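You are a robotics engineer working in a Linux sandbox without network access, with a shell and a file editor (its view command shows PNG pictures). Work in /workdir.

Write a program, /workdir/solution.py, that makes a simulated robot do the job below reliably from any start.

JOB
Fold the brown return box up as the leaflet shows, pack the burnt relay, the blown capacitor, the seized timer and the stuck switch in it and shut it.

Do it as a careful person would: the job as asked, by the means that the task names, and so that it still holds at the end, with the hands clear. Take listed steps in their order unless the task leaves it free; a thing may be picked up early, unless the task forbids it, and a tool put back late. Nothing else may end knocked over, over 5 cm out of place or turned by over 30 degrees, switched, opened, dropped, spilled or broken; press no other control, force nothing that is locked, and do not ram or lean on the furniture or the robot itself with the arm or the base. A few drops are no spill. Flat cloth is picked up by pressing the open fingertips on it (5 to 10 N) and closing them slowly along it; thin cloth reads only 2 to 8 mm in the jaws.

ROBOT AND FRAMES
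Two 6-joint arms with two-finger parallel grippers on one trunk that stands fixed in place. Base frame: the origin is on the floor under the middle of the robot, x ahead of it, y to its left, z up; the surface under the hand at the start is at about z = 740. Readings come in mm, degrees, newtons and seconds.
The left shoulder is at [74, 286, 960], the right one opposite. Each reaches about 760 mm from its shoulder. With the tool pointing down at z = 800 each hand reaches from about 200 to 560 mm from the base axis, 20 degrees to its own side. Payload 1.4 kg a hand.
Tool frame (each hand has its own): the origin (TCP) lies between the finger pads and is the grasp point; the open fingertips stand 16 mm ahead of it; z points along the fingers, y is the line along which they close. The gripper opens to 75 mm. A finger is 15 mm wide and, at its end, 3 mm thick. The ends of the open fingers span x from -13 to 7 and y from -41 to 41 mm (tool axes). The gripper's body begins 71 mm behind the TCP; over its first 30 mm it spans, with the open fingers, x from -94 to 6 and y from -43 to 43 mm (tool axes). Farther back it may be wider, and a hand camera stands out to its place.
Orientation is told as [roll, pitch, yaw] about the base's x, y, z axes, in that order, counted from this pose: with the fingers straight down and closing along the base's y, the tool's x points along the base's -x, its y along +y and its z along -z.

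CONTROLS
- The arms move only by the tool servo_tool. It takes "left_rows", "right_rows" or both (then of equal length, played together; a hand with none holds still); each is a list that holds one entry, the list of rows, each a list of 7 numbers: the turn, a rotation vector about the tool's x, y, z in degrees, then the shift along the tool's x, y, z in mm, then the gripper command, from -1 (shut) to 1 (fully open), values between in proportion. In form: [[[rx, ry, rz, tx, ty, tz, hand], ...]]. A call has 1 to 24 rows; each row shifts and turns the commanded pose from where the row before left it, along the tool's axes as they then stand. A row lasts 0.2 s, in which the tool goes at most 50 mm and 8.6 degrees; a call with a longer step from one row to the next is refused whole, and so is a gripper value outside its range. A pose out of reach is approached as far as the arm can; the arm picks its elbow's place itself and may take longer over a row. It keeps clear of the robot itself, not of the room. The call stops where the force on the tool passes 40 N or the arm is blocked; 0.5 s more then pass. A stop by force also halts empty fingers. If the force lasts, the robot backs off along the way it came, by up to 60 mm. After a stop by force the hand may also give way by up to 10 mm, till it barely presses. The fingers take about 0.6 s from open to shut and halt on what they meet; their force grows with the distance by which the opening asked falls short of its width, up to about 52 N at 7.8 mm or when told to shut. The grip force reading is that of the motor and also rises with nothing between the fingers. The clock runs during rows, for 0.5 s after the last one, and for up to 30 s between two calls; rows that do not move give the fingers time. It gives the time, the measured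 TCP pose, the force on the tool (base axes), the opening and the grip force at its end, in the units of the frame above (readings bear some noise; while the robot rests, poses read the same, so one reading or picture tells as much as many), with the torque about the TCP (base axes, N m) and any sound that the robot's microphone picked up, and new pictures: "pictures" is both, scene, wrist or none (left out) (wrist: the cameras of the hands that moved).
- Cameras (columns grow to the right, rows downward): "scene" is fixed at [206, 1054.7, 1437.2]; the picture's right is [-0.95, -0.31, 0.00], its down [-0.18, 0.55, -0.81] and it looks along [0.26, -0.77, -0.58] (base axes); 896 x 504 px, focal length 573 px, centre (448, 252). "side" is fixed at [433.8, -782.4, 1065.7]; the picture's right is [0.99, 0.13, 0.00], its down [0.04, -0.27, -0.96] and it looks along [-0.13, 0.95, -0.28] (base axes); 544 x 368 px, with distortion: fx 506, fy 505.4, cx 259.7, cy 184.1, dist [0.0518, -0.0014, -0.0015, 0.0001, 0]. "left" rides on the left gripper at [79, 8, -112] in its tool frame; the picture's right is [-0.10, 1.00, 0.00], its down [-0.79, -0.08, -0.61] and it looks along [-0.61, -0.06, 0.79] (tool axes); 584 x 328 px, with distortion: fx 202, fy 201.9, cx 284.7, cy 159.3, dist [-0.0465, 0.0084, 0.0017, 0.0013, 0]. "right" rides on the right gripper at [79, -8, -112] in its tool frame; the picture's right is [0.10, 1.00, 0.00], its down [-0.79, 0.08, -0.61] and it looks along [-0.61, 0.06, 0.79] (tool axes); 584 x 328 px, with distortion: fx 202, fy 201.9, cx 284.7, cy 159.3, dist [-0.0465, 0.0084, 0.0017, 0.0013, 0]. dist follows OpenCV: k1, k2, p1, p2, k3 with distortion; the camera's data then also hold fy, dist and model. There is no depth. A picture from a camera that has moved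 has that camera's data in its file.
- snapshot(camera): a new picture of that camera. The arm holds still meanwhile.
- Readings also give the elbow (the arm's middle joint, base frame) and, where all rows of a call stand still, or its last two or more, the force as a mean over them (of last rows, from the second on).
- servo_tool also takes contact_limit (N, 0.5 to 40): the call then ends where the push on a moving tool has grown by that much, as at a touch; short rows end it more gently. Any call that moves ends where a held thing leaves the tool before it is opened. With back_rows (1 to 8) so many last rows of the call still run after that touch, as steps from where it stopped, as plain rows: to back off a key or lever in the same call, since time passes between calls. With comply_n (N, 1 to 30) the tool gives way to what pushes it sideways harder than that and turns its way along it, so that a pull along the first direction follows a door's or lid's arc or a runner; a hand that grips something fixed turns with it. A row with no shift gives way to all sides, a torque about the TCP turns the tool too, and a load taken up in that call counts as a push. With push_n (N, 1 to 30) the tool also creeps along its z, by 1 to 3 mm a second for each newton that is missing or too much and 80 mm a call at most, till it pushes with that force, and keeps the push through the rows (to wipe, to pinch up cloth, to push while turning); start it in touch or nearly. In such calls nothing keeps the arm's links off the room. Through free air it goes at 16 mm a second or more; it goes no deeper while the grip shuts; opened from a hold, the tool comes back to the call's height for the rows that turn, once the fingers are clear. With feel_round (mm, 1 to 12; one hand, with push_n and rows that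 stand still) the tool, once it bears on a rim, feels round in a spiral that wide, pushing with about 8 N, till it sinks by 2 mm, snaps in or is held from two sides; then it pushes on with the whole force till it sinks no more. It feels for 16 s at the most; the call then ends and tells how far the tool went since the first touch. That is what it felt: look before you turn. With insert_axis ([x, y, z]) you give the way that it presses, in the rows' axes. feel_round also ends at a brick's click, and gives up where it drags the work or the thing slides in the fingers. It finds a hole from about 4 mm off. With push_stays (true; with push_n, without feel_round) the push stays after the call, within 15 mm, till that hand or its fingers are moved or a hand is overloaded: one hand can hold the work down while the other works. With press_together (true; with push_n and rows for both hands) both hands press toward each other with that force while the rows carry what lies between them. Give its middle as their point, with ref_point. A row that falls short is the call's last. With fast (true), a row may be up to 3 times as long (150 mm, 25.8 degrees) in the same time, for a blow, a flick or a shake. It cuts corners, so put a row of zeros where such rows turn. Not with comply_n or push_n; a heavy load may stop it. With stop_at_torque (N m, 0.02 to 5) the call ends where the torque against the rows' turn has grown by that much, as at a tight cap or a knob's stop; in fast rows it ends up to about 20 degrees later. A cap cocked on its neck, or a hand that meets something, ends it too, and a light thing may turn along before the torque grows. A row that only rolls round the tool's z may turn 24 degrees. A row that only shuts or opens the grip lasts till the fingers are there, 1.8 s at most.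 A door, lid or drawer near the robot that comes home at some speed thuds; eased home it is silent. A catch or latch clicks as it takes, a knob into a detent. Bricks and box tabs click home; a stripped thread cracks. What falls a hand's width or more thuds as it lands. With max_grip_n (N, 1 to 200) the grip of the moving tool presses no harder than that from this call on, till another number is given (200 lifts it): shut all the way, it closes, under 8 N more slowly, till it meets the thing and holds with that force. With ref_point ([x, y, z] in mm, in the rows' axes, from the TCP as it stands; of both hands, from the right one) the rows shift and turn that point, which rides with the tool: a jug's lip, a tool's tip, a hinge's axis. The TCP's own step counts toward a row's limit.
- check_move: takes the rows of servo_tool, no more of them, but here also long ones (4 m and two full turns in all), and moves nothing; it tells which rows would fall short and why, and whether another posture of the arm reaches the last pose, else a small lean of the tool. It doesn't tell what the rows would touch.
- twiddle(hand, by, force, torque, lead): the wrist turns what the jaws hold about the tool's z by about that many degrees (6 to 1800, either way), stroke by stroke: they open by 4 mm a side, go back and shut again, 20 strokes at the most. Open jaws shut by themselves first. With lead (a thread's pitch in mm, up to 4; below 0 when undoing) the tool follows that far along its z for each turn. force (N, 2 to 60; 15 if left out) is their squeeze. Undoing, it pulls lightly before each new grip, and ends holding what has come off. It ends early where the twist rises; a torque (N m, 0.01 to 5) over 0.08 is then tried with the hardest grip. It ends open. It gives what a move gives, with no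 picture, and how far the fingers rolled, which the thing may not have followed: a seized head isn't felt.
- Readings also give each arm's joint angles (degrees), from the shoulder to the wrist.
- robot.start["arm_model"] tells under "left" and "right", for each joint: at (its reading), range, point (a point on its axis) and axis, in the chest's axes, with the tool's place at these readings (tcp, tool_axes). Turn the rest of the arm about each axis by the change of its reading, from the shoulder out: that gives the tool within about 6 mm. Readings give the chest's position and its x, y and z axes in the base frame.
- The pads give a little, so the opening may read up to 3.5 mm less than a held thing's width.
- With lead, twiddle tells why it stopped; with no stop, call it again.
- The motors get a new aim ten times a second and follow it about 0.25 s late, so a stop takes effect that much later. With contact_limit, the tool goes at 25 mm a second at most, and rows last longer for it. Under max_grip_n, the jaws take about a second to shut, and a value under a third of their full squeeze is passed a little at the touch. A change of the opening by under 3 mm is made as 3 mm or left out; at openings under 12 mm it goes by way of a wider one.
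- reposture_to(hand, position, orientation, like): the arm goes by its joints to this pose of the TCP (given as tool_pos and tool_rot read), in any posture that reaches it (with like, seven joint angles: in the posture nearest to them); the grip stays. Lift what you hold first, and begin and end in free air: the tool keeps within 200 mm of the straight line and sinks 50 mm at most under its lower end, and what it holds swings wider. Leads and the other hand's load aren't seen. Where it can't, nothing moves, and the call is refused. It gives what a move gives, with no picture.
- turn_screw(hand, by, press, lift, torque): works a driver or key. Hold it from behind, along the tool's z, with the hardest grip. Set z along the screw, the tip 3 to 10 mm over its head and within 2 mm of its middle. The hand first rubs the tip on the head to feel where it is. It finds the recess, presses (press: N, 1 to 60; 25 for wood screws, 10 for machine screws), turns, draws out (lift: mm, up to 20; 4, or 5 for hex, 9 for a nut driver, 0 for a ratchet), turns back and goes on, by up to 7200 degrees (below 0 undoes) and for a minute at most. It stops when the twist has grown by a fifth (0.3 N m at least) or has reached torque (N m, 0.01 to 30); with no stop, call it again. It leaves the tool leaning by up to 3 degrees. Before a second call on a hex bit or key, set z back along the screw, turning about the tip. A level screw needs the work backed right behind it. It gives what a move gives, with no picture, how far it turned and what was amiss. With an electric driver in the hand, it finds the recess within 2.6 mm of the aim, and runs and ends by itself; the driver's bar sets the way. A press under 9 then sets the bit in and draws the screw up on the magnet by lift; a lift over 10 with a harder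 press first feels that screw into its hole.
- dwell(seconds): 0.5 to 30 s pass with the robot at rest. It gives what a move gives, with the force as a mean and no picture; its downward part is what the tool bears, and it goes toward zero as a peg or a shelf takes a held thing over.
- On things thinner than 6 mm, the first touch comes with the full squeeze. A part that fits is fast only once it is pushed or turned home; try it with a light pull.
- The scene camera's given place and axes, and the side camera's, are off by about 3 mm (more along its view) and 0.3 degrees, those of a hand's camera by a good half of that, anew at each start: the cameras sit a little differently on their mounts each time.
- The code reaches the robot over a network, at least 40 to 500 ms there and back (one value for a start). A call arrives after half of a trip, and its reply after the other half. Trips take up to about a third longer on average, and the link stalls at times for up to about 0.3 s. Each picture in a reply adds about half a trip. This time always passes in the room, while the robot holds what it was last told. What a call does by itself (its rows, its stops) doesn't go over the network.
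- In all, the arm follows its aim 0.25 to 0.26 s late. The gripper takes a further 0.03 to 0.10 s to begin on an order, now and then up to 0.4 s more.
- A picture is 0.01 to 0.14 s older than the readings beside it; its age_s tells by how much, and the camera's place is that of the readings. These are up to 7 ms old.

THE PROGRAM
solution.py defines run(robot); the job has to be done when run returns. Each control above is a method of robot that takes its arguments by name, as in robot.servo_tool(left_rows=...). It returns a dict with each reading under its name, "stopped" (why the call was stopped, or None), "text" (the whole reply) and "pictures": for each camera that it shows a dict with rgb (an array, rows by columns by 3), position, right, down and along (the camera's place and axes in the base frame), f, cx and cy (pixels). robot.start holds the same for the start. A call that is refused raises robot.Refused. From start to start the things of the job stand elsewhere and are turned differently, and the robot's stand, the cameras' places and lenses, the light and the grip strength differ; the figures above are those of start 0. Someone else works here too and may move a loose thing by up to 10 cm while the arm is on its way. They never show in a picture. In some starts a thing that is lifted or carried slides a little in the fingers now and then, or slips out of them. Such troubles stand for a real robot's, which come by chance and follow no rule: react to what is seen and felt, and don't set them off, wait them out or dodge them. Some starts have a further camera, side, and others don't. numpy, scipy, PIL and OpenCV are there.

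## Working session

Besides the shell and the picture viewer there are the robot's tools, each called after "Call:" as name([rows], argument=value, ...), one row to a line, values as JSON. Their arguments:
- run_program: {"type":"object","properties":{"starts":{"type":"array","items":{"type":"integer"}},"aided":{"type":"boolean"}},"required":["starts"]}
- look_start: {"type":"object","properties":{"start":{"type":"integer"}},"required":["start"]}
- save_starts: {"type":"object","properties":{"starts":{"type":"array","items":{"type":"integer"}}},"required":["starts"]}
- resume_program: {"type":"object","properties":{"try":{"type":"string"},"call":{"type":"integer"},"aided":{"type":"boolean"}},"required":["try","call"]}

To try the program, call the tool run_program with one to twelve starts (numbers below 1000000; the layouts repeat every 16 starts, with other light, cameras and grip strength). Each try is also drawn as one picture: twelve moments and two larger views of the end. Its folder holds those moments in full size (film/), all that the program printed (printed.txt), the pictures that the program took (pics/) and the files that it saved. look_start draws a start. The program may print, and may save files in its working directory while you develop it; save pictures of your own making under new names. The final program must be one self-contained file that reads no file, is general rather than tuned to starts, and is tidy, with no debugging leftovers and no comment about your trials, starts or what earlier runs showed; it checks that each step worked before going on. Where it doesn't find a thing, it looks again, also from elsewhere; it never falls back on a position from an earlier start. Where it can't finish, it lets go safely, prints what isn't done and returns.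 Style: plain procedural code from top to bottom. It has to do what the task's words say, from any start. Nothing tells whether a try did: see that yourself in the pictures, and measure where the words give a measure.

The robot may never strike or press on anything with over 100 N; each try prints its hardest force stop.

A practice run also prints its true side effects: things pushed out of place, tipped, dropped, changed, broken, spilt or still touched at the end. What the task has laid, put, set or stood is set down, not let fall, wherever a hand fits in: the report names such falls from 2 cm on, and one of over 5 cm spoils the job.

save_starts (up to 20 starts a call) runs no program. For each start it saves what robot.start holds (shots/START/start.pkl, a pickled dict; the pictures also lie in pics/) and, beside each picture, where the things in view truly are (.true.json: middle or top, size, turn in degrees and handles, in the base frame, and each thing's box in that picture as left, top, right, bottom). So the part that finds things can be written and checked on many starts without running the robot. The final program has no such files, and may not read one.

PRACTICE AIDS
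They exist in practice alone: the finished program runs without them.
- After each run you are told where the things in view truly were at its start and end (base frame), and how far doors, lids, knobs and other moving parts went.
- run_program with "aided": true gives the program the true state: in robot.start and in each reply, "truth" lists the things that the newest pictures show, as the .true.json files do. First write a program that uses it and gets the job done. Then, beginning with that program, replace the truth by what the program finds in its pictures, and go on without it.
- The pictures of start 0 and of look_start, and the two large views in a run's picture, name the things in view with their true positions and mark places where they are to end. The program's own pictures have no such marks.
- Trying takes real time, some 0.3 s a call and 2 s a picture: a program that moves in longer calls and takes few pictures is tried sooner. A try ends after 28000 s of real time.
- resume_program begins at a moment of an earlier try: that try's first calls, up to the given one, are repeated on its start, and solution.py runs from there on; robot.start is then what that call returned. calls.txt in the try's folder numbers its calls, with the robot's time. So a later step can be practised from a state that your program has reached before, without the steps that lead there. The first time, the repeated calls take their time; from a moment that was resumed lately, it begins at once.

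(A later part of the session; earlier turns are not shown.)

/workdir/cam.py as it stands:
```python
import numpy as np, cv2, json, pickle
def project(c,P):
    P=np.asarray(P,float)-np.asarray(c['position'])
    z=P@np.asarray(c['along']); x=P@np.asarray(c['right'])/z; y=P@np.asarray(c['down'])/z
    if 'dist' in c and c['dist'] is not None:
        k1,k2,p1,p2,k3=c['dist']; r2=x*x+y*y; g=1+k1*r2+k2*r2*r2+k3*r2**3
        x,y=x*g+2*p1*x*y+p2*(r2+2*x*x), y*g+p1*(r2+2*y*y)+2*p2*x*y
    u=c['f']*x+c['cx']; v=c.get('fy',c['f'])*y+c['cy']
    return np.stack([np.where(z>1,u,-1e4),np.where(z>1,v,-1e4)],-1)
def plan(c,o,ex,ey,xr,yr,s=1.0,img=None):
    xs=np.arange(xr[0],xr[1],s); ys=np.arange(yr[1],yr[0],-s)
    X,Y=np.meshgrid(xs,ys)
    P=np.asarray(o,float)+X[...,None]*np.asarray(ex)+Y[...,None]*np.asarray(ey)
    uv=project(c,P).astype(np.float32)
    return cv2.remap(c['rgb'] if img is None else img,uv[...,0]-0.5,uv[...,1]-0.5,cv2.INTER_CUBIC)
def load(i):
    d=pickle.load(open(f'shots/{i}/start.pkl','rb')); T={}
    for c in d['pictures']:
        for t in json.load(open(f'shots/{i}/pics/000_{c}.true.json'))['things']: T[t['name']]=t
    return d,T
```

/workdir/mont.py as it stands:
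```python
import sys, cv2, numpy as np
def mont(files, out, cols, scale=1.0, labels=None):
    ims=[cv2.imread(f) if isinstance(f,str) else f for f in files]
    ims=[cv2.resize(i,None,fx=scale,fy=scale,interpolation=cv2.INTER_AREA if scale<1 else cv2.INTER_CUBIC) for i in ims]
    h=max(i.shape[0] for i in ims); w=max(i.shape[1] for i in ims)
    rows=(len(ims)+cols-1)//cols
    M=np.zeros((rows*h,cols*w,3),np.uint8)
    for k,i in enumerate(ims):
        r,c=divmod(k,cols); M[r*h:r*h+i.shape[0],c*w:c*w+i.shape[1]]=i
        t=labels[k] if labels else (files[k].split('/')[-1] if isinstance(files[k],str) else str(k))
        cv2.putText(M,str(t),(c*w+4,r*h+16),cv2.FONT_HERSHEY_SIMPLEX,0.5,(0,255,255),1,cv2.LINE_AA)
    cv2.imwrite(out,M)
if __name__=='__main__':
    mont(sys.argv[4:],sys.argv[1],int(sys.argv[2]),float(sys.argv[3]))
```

View /workdir/v/a.png

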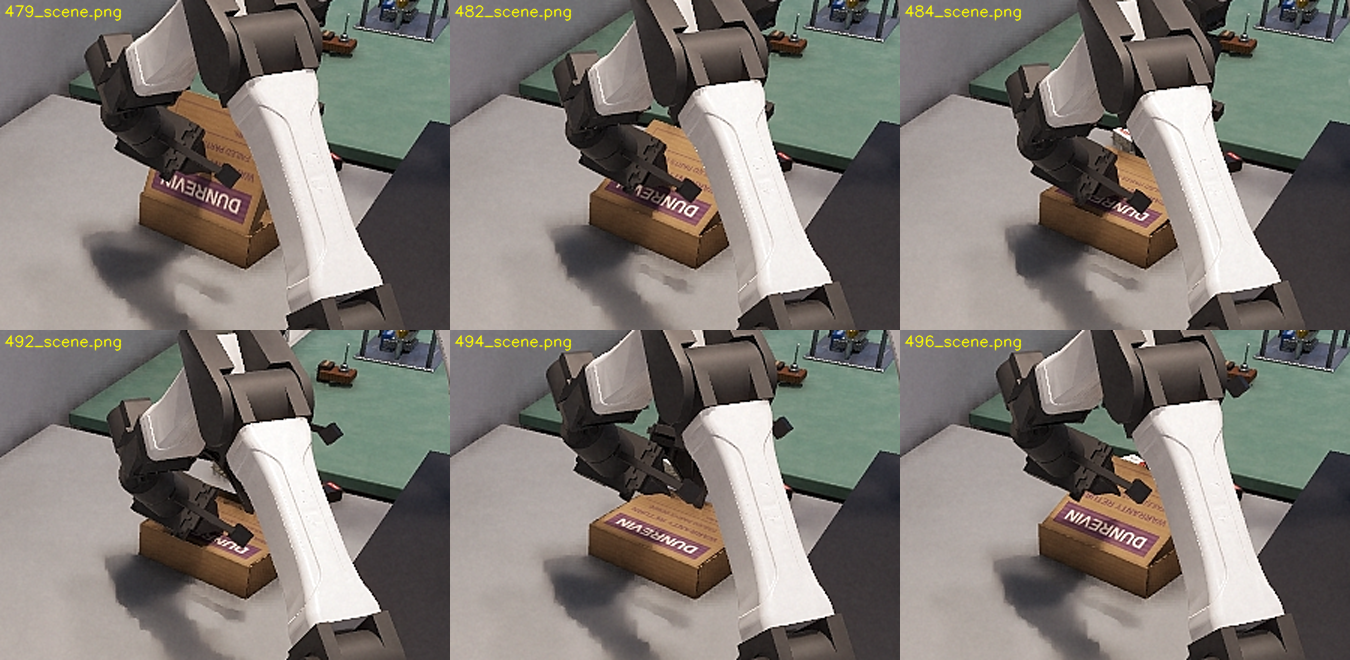

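```bash
cd /workdir
cat src/e1.py | head -40; grep -h "drag\|press" runs/00[3-9]*/printed.txt | cut -c1-200 | head -12
python3 - <<'EOF'
from cam import *
from mont import mont
ims=[]
for i in range(16):
    d,T=load(i); c=d['pictures']['scene']
    im=plan(c,(0,0,740),(0,-1,0),(1,0,0),(-900,700),(50,1000),s=3.6)[:,:,::-1].copy()
    for x in range(200,1000,200): cv2.line(im,(0,int((1000-x)/3.6)),(8,int((1000-x)/3.6)),(0,0,255))
    for y in range(-600,900,200): cv2.line(im,(int((900-y)/3.6),255),(int((900-y)/3.6),263 if y else 240),(0,0,255))
    ims.append(im)
mont(ims,'v/a.png',4,1.0)
EOF
```

```text
def run(robot):
    init(robot); frame()
    Rl=ori(S.yaw,28,S.U)
    move(left=[(B(-30,30,60),Rl,-1)],right=[(B(155,-30,80),ori(S.yaw),-1)])
    move(left=[(B(-30,30,3),),push('left',B(-30,30,3),Rl,-24*UP+5*S.U)],step=10)
    def arc(a,r): return B(91.5+r*cs(a)[0],-30,2.3+r*cs(a)[1])
    def tan(a): return -S.U*cs(a)[1]+UP*cs(a)[0]
    def rad(a): return -S.U*cs(a)[0]-UP*cs(a)[1]
    done=False
    for g,lean,F,dn in ((-1,3,6,5),(-1,12,6,5),(1,3,6,6),(-1,3,10,6),(-1,12,10,6),(1,3,10,6)):
        ref=np.array([0,-37.5 if g>0 else 2.5,16]); R=ori(S.yaw,lean,-S.U)
        snap('right'); frame()
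        move(right=[(B(152,-30,20),R,g),(B(148,-30,0),)],rref=ref,step=10); z0=tip('right',ref)[2]-740
        move(right=[push('right',arc(0,51),R,2*rad(0)-2*UP,ref),push('right',arc(0,51),R,F*rad(0)-dn*UP,ref)],step=6,rref=ref)
        out=['%.1f,%.1f'%((tip('right',ref)-S.o)@S.U,tip('right',ref)[2]-740)]
        for a in (2,6,10,15,20,26,32,40):
            move(right=[push('right',arc(a,51),R,F*rad(a)+min(3.5,1+0.3*a)*tan(a),ref)],step=8,rref=ref,pictures='wrist')
            d=tip('right',ref)-S.o; out.append('%.1f,%.1f:%.1f'%(d@S.U,d[2],S.T['right side']['now']))
            if np.hypot(d@S.U-91.5,d[2])<42 or (a>10 and S.T['right side']['now']<3): break
        else: done=True
        print(g,lean,F,dn,'z0 %.1f'%z0,*out)
        move(right=[(B(150,-30,40),R)],rref=ref,step=15,pictures='wrist'); sh('rest')
        if S.T['right side']['now']>8: break
    else:
        move(left=[(B(-50,0,150),)]); return
    frame()
    def arc(a,r): return B(91.5+r*cs(a)[0],-30,2+r*cs(a)[1])
    R=ori(S.yaw,25,-S.U)
    move(right=[(B(150,-30,20),R,-1),(B(150,-30,4),),(B(141,-30,4),),(B(135,-30,15),)],step=6,pictures='wrist'); sh('under')
    for tgt in (90,130,160,180):
        move(right=[push('right',arc(a,40),R,(3+a/40)*tan(a)) for a in range(30,tgt+1,10)],step=8,pictures='wrist'); sh('fold%d'%tgt)
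        if tgt==180:
            move(right=[push('right',arc(170,38),R,-15*UP)],step=6,pictures='both'); sh('press')
        move(right=[(arc(a,42),) for a in range(tgt,20,-20)]+[(arc(20,50),)],step=10,pictures='wrist'); sh('free')
    R=ori(S.yaw,10,-S.U)
    for tgt in (60,30,0):
        move(right=[(arc(60,70),R),(arc(110,70),),(arc(120,38),)]+[push('right',arc(a,40),R,-(1+(110-a)/20)*tan(a)) for a in range(110,tgt-1,-10)],step=8,pictures='wrist'); sh('back%d'%tgt)
        move(right=[(arc(a,42),) for a in range(tgt,121,20)]+[(arc(120,70),)],step=10,pictures='wrist'); sh('free')
    move(left=[(B(-50,0,150),)],right=[(B(200,0,150),)],pictures='scene'); sh('end')
23 press r [ 56.1 -20.7   3.9] e [-47.5  25.1  57.3] F [ 1.5 -0.9 14.9] o0 RFe=16 box [-7. 15.  1.] 5.0 0
```

View /workdir/v/a.png

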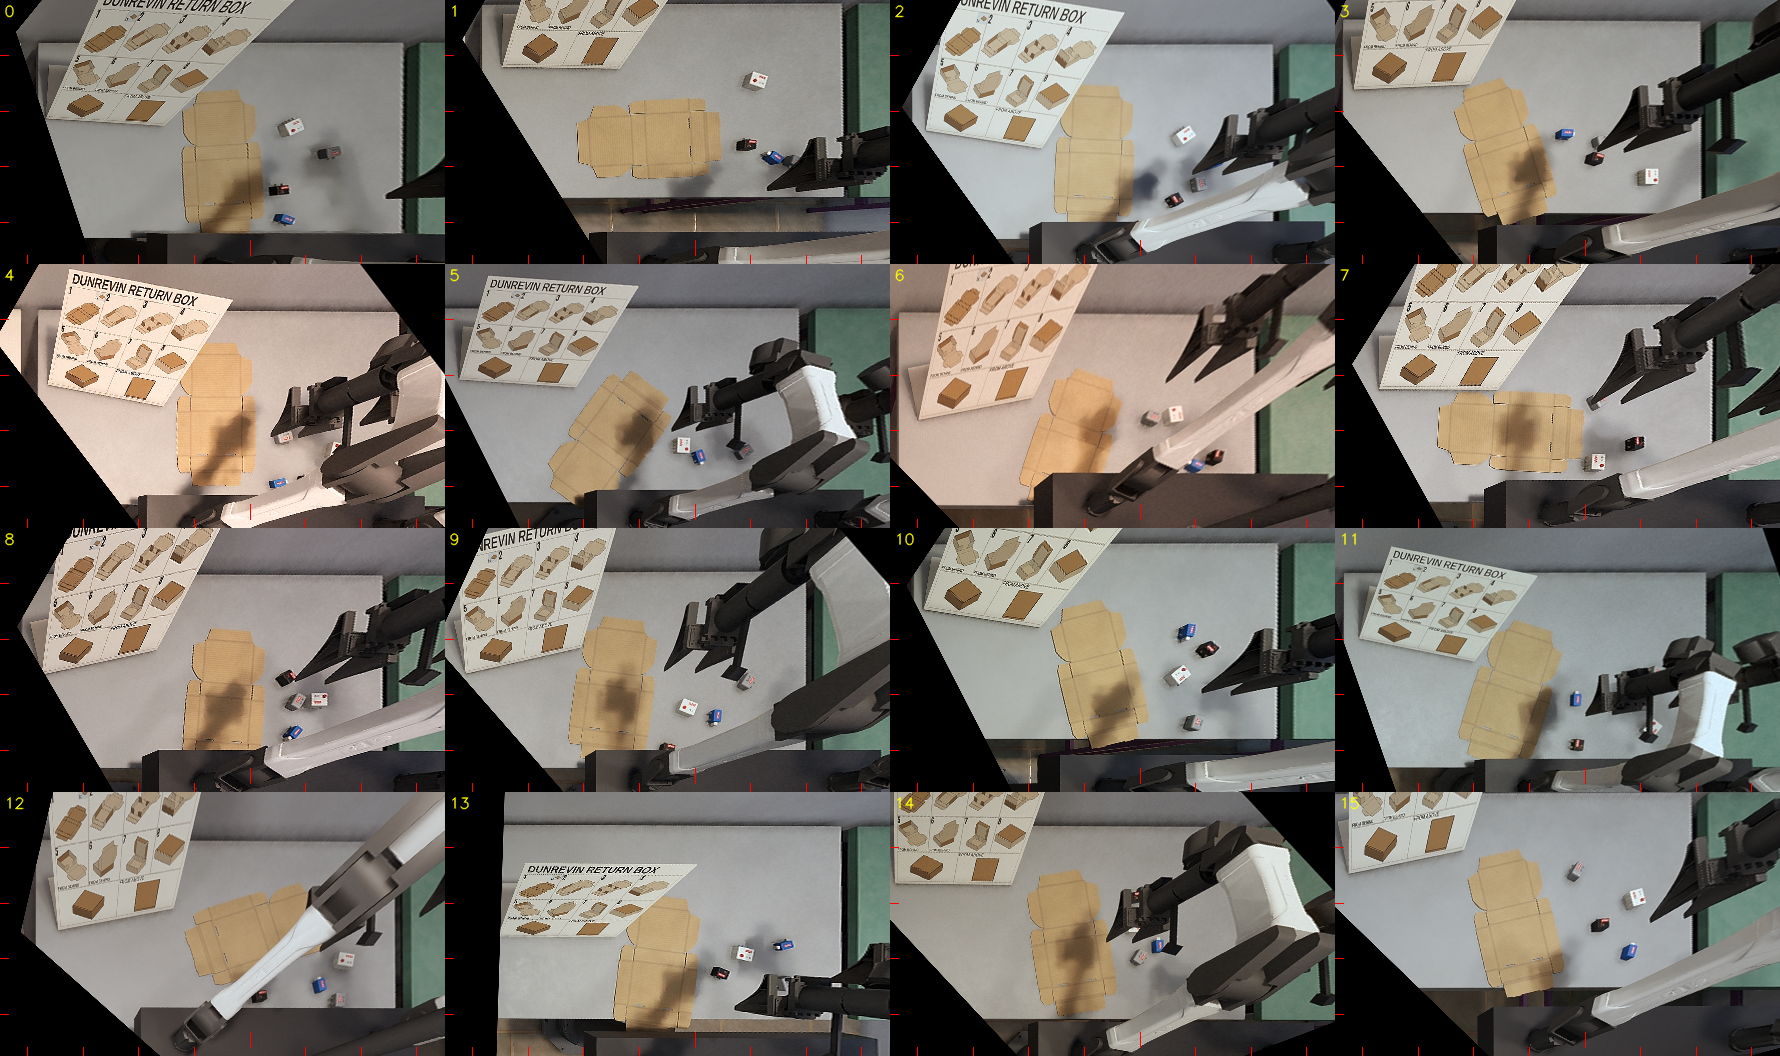

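```bash
cd /workdir; ls; ls src runs | head -100
```

```text
cam.py
gview.py
kin.py
mock.py
mont.py
pics
runs
shots
solution.py
src
start0
v
runs:
002_start0
003_start4
004_start4
005_start4
006_start4
007_start4
008_start4
009_start4
010_start4
011_start8
012_start8
013_start8
014_start8
015_start8
016_start8
017_start8
018_start8
019_start8
020_start8
021_start8
022_start8
023_start8
024_start8
025_start8
026_start8
027_start8
028_start8
029_start8
030_start8
031_start8
032_start8
033_start8
034_start8
035_start8
036_start8
037_start8
038_start8
039_start8
040_start8
041_start24
041_start40
041_start56
041_start8
042_start8
043_start8
044_start8
045_start8
046_start8

src:
dev.py
e1.py
e10.py
e2.py
e3.py
e4.py
e5.py
e6.py
e7.py
e8.py
e9.py
fold.py
```

```bash
cd /workdir; cat src/dev.py
```

```text
import numpy as np, pickle, time, cv2
from scipy.spatial.transform import Rotation as Rot
np.set_printoptions(precision=1,suppress=True,linewidth=200)
R0=np.diag([-1.,1,-1]); UP=np.array([0,0,1.])
H=('left','right')
class S: pass
LOG=[]
def pose(r,h): return np.array(r[h+'_tool_pos'],float), Rot.from_euler('xyz',r[h+'_tool_rot'],degrees=True).as_matrix()@R0
def unit(v): v=np.asarray(v,float); return v/np.linalg.norm(v)
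def rot(ax,deg): return Rot.from_rotvec(unit(ax)*np.radians(deg)).as_matrix()
def ori(yaw=0,lean=0,toward=(1,0,0)):
    """fingers down, turned by yaw; then the tips swing toward 'toward' by lean"""
    R=rot(UP,yaw)@R0
    return rot(np.cross(toward,UP),lean)@R if lean else R
TIP=np.array([0,0,16.])
def init(robot):
    S.t0=time.time(); S.robot=robot; S.r=robot.start; S.cmd={h:pose(S.r,h) for h in H}
    S.grip={h:(S.r[h+'_opening']/37.5-1) for h in H}; S.T={}
    for h in H:
        if S.grip[h]<-0.9: S.grip[h]=-1
        S.grip[h]=float(np.clip(S.grip[h],-1,1))
    take(S.r)
def take(r):
    if 'left_tool_pos' in r: S.r=r
    for t in r.get('truth',[]) or []: S.T[t['name'].replace('brown return box ','')]=t
def rows_for(h,path,ref,step,turn):
    p,R=S.cmd[h]; g=S.grip[h]; out=[]
    for w in path:
        q,Q=np.asarray(w[0],float),(R if len(w)<2 or w[1] is None else w[1]); g1=g if len(w)<3 or w[2] is None else w[2]
        a=p+R@ref; rv=Rot.from_matrix(R.T@Q).as_rotvec()
        d,t=np.linalg.norm(q-a),np.degrees(np.linalg.norm(rv))
        n=max(w[3] if len(w)>3 else int(np.ceil(max(d/step,t/turn))),int(max((d+np.linalg.norm(ref)*np.radians(t))/48,t/8.4))+1)
        for k in range(1,n+1):
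            Rk=R@Rot.from_rotvec(rv*k/n).as_matrix(); out.append((a+(q-a)*k/n-Rk@ref,Rk,g+(g1-g)*k/n))
        p,R,g=out[-1]
    return out
def move(left=None,right=None,step=25,turn=6,lref=TIP,rref=TIP,pictures=None,sync=False,**kw):
    P={h:rows_for(h,w,np.asarray(ref,float),step,turn) for h,w,ref in (('left',left,lref),('right',right,rref)) if w}
    n=max(len(v) for v in P.values())
    for h in P: P[h]+= [P[h][-1]]*(n-len(P[h]))
    for i in range(0,n,24):
        a={}
        for h in P:
            p,R=S.cmd[h]; rows=[]
            for q,Q,g in P[h][i:i+24]:
                rows.append([*np.degrees(Rot.from_matrix(R.T@Q).as_rotvec()).tolist(),*(R.T@(q-p)).tolist(),float(np.clip(g,-1,1))]); p,R=q,Q
            S.cmd[h]=(p,R); S.grip[h]=g; a[h+'_rows']=[rows]
        if pictures and i+24>=n: a['pictures']=pictures
        r=S.robot.servo_tool(**a,**kw); take(r)
        extra=[l for l in r['text'].split('\n') if not l.startswith(('left_','right_','time_s','chest','left joints','right joints'))]
        extra+=[l for l in r['text'].split('\n') if l not in extra and any(w in l for w in ('click','sound','heard','thud'))]
        extra=[l for l in extra if not l.startswith('stops so far')]
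        if extra: print('   !',r['time_s'],extra)
        for h in P:
            if r['stopped'] or h+' hand out of reach' in r['text']: S.cmd[h]=pose(r,h)
        if r['stopped']: break
    return r
def tip(h,ref=TIP): p,R=pose(S.r,h); return p+R@ref
def ctip(h,ref=TIP): p,R=S.cmd[h]; return p+R@ref
def snap(c='scene'):
    r=S.robot.snapshot(camera=c); take(r); return r
SH={'right front ear':'RFe','left front ear':'LFe','right back ear':'RBe','left back ear':'LBe','right side':'RS','left side':'LS','front wall':'FW','wall top':'WT','inner wall':'IW','back wall':'BW','lid':'LID','left lid wing':'LW','right lid wing':'RW','lid flap':'FL'}
def show(tag,r=None):
    r=r or S.r
    T={t['name'].replace('brown return box ',''):t for t in r.get('truth',[]) or []}
    s=' '.join(f"{v}={T[k]['now']:.0f}" for k,v in SH.items() if k in T and abs(T[k]['now'])>0.5)
    b=T.get('brown return box')
    if b: s+=' box %s %.0f t%s'%([int(x) for x in b['centre']],b['yaw'],b['tilt'])
    print(f"{S.robot._n if hasattr(S.robot,'_n') else ''} {tag} t={S.r['time_s']}",*[f"{h[0].upper()}{tip(h)} e{tip(h)-ctip(h)} F{np.array(S.r[h+'_force'])} o{S.r[h+'_opening']:.0f}" for h in H],'|',s)
def frame():
    b=S.T['brown return box']; a=np.radians(b['yaw'])
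    S.o=np.array([b['centre'][0],b['centre'][1],740.]); S.yaw=b['yaw']+90
    S.U=np.array([np.cos(a),np.sin(a),0]); S.V=np.array([-np.sin(a),np.cos(a),0])
def B(u,v,z=0): return S.o+u*S.U+v*S.V+z*UP
STIFF=np.array([80,80,80,10,10,10.])
LIM=np.array([[-148,173],[-88,118],[2,175],[-88,88],[2,178],[-118,118.]])
Q0=np.array([0,0,90,90,90,0.])
def fk(h,q):
    s=1 if h=='right' else -1
    pt=np.array([[60,-300*s,919],[80,-300*s,960],[80,-300*s,960+264],[325,-300*s,960+264+60],[365,-300*s,1284-74],[325,-300*s,1284-109.3]],float)
    ax=np.array([[0,0,s],[0,1,0],[0,1,0],[0,1,0],[-s,0,0],[0,0,-s]],float)
    Q=Rot.from_rotvec(ax*np.radians(q-Q0)[:,None]).as_matrix(); R=np.eye(3); t=np.zeros(3); P=[]; A=[]
    for k in range(6):
        P.append(R@pt[k]+t); A.append(R@ax[k]); t=t+R@(pt[k]-Q[k]@pt[k]); R=R@Q[k]
    return R@np.array([325-44.2,-300*s,1284-240.3])+t,R@R0,np.array(P),np.array(A)
def joints(h): return np.array(S.r[h+'_joint angles'])[[0,1,3,4,5,6]]
def ik(h,p,R,q=None):
    q=np.array(joints(h) if q is None else q,float)
    for _ in range(60):
        a,Q,P,A=fk(h,q); e=np.r_[p-a,200*Rot.from_matrix(R@Q.T).as_rotvec()]
        if np.linalg.norm(e)<0.02: break
        J=np.vstack([np.cross(A,a-P).T,200*A.T]); d=np.degrees(np.linalg.solve(J.T@J+50*np.eye(6),J.T@e))
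        q=np.clip(q+d*min(1,20/np.abs(d).max()),LIM[:,0],LIM[:,1])
    return q,np.linalg.norm(e)
def push(h,at,R,F,ref=TIP,g=None):
    """waypoint whose command makes the point ref, resting at 'at', press with F"""
    q,_=ik(h,at-R@ref,R); p,Q,P,A=fk(h,q)
    p,Q,_,_=fk(h,q+np.degrees(np.cross(A,at-P)@np.asarray(F,float)/1000/STIFF))
    return (p+Q@ref,Q,g)

def ang(*names):
    T={SH.get(t['name'][17:]):t for t in S.r.get('truth',[]) or []}
    return ' '.join('%s=%.0f'%(n,T[n]['now']) for n in SH.values() if n in T and (n in names or abs(T[n]['now'])>1.5))
def sh(t,h='right',ref=TIP):
    d=tip(h,ref)-S.o; e=tip(h,ref)-ctip(h,ref); M=np.array([S.U,S.V,UP])
    b=[x for x in S.r.get('truth',[]) or [] if x['name']=='brown return box']
    print(S.robot._n,'%.0f/%.0f'%(time.time()-S.t0,S.r['time_s']),t,h[0],M@d,'e',M@e,'F',M@np.array(S.r[h+'_force']),'o%.0f'%S.r[h+'_opening'],ang(),*(['box',M@(b[0]['centre']-S.o),b[0]['yaw']+90-S.yaw,b[0]['tilt']] if b else []))
def cs(a): return np.cos(np.radians(a)),np.sin(np.radians(a))

def yaw_of(R): return np.degrees(np.arctan2(-R[1,0],-R[0,0]))
def solve(h,p,R,ref=TIP):
    """joint angles for a pose, seeded from the plain posture that faces it"""
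    s=1 if h=='right' else -1
    az=np.degrees(np.arctan2(p[1]+300*s,p[0]-60))
    best=None
    for j6 in (0,80,-80):
        q,e=ik(h,p-R@ref,R,[az*s,20,90,70,90,j6])
        if best is None or e<best[1]-0.05: best=(q,e)
        if e<0.1: break
    return best
def route(h,p,R,g=None,ref=TIP,clear=850):
    """waypoints up, over by the joints, and down to p"""
    p0,Q0_=S.cmd[h]; a=p0+Q0_@ref; p=np.asarray(p,float)
    a1=a+UP*max(0,clear-a[2]); b1=p+UP*max(0,clear-p[2])
    qa,ea=ik(h,a1-Q0_@ref,Q0_); qb,eb=solve(h,b1,R,ref)
    if eb>1: print('   route: out of reach',h,b1,eb)
    out=[(a1,Q0_)] if a1[2]>a[2]+1 else []
    n=int(np.abs(qb-qa).max()/12)+1
    for k in range(1,n):
        t,Q,_,_=fk(h,qa+(qb-qa)*k/n); t=t+Q@ref; t[2]=max(t[2],min(a1[2],b1[2])); out.append((t,Q,None))
    out.append((b1,R,g))
    if b1[2]>p[2]+1: out.append((p,R,g))
    return out
def go(left=None,right=None,clear=850,pictures=None,lref=TIP,rref=TIP):
    a={h:route(h,*(list(w)+[None])[:3],ref=ref,clear=clear) for h,w,ref in (('left',left,lref),('right',right,rref)) if w}
    return move(**a,step=30,turn=8,pictures=pictures,lref=lref,rref=rref)
def mv(h,path,ref=TIP,**kw): return move(**{h:path,h[0]+'ref':ref},**kw)
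def settle(h,p,ref=TIP,n=2,tol=1.0):
    for _ in range(n):
        e=np.asarray(p)-tip(h,ref)
        if np.linalg.norm(e)<tol: break
        mv(h,[(ctip(h,ref)+e,)],ref)
def jaw(mm): return mm/37.5-1
HOME={'left':np.array([300,330,950.]),'right':np.array([300,-330,950.])}
NAMES=('burnt relay','blown capacitor','seized timer','stuck switch')
def gap(h,side,opening): return np.array([0,side*opening/2,16.])
SAFE=LIM+np.array([[6,-6],[6,-6],[44,-8],[5,-5],[6,-6],[6,-6]])
def reaches(h,p,R,ref=TIP):
    q,e=solve(h,np.asarray(p,float),R,ref)
    return e<0.5 and np.all(q>SAFE[:,0]) and np.all(q<SAFE[:,1])
def pitched(h,R,axis,points,ref=TIP):
    """R, swung about axis as little as lets the arm reach all the points"""
    for a in (0,8,-8,16,-16,24,-24,32,-32,40,-40):
        Q=rot(axis,a)@R
        if all(reaches(h,p,Q,ref) for p in points): print('   pitched',h,a); return Q
    print('   NO REACH',h,points); return R
```

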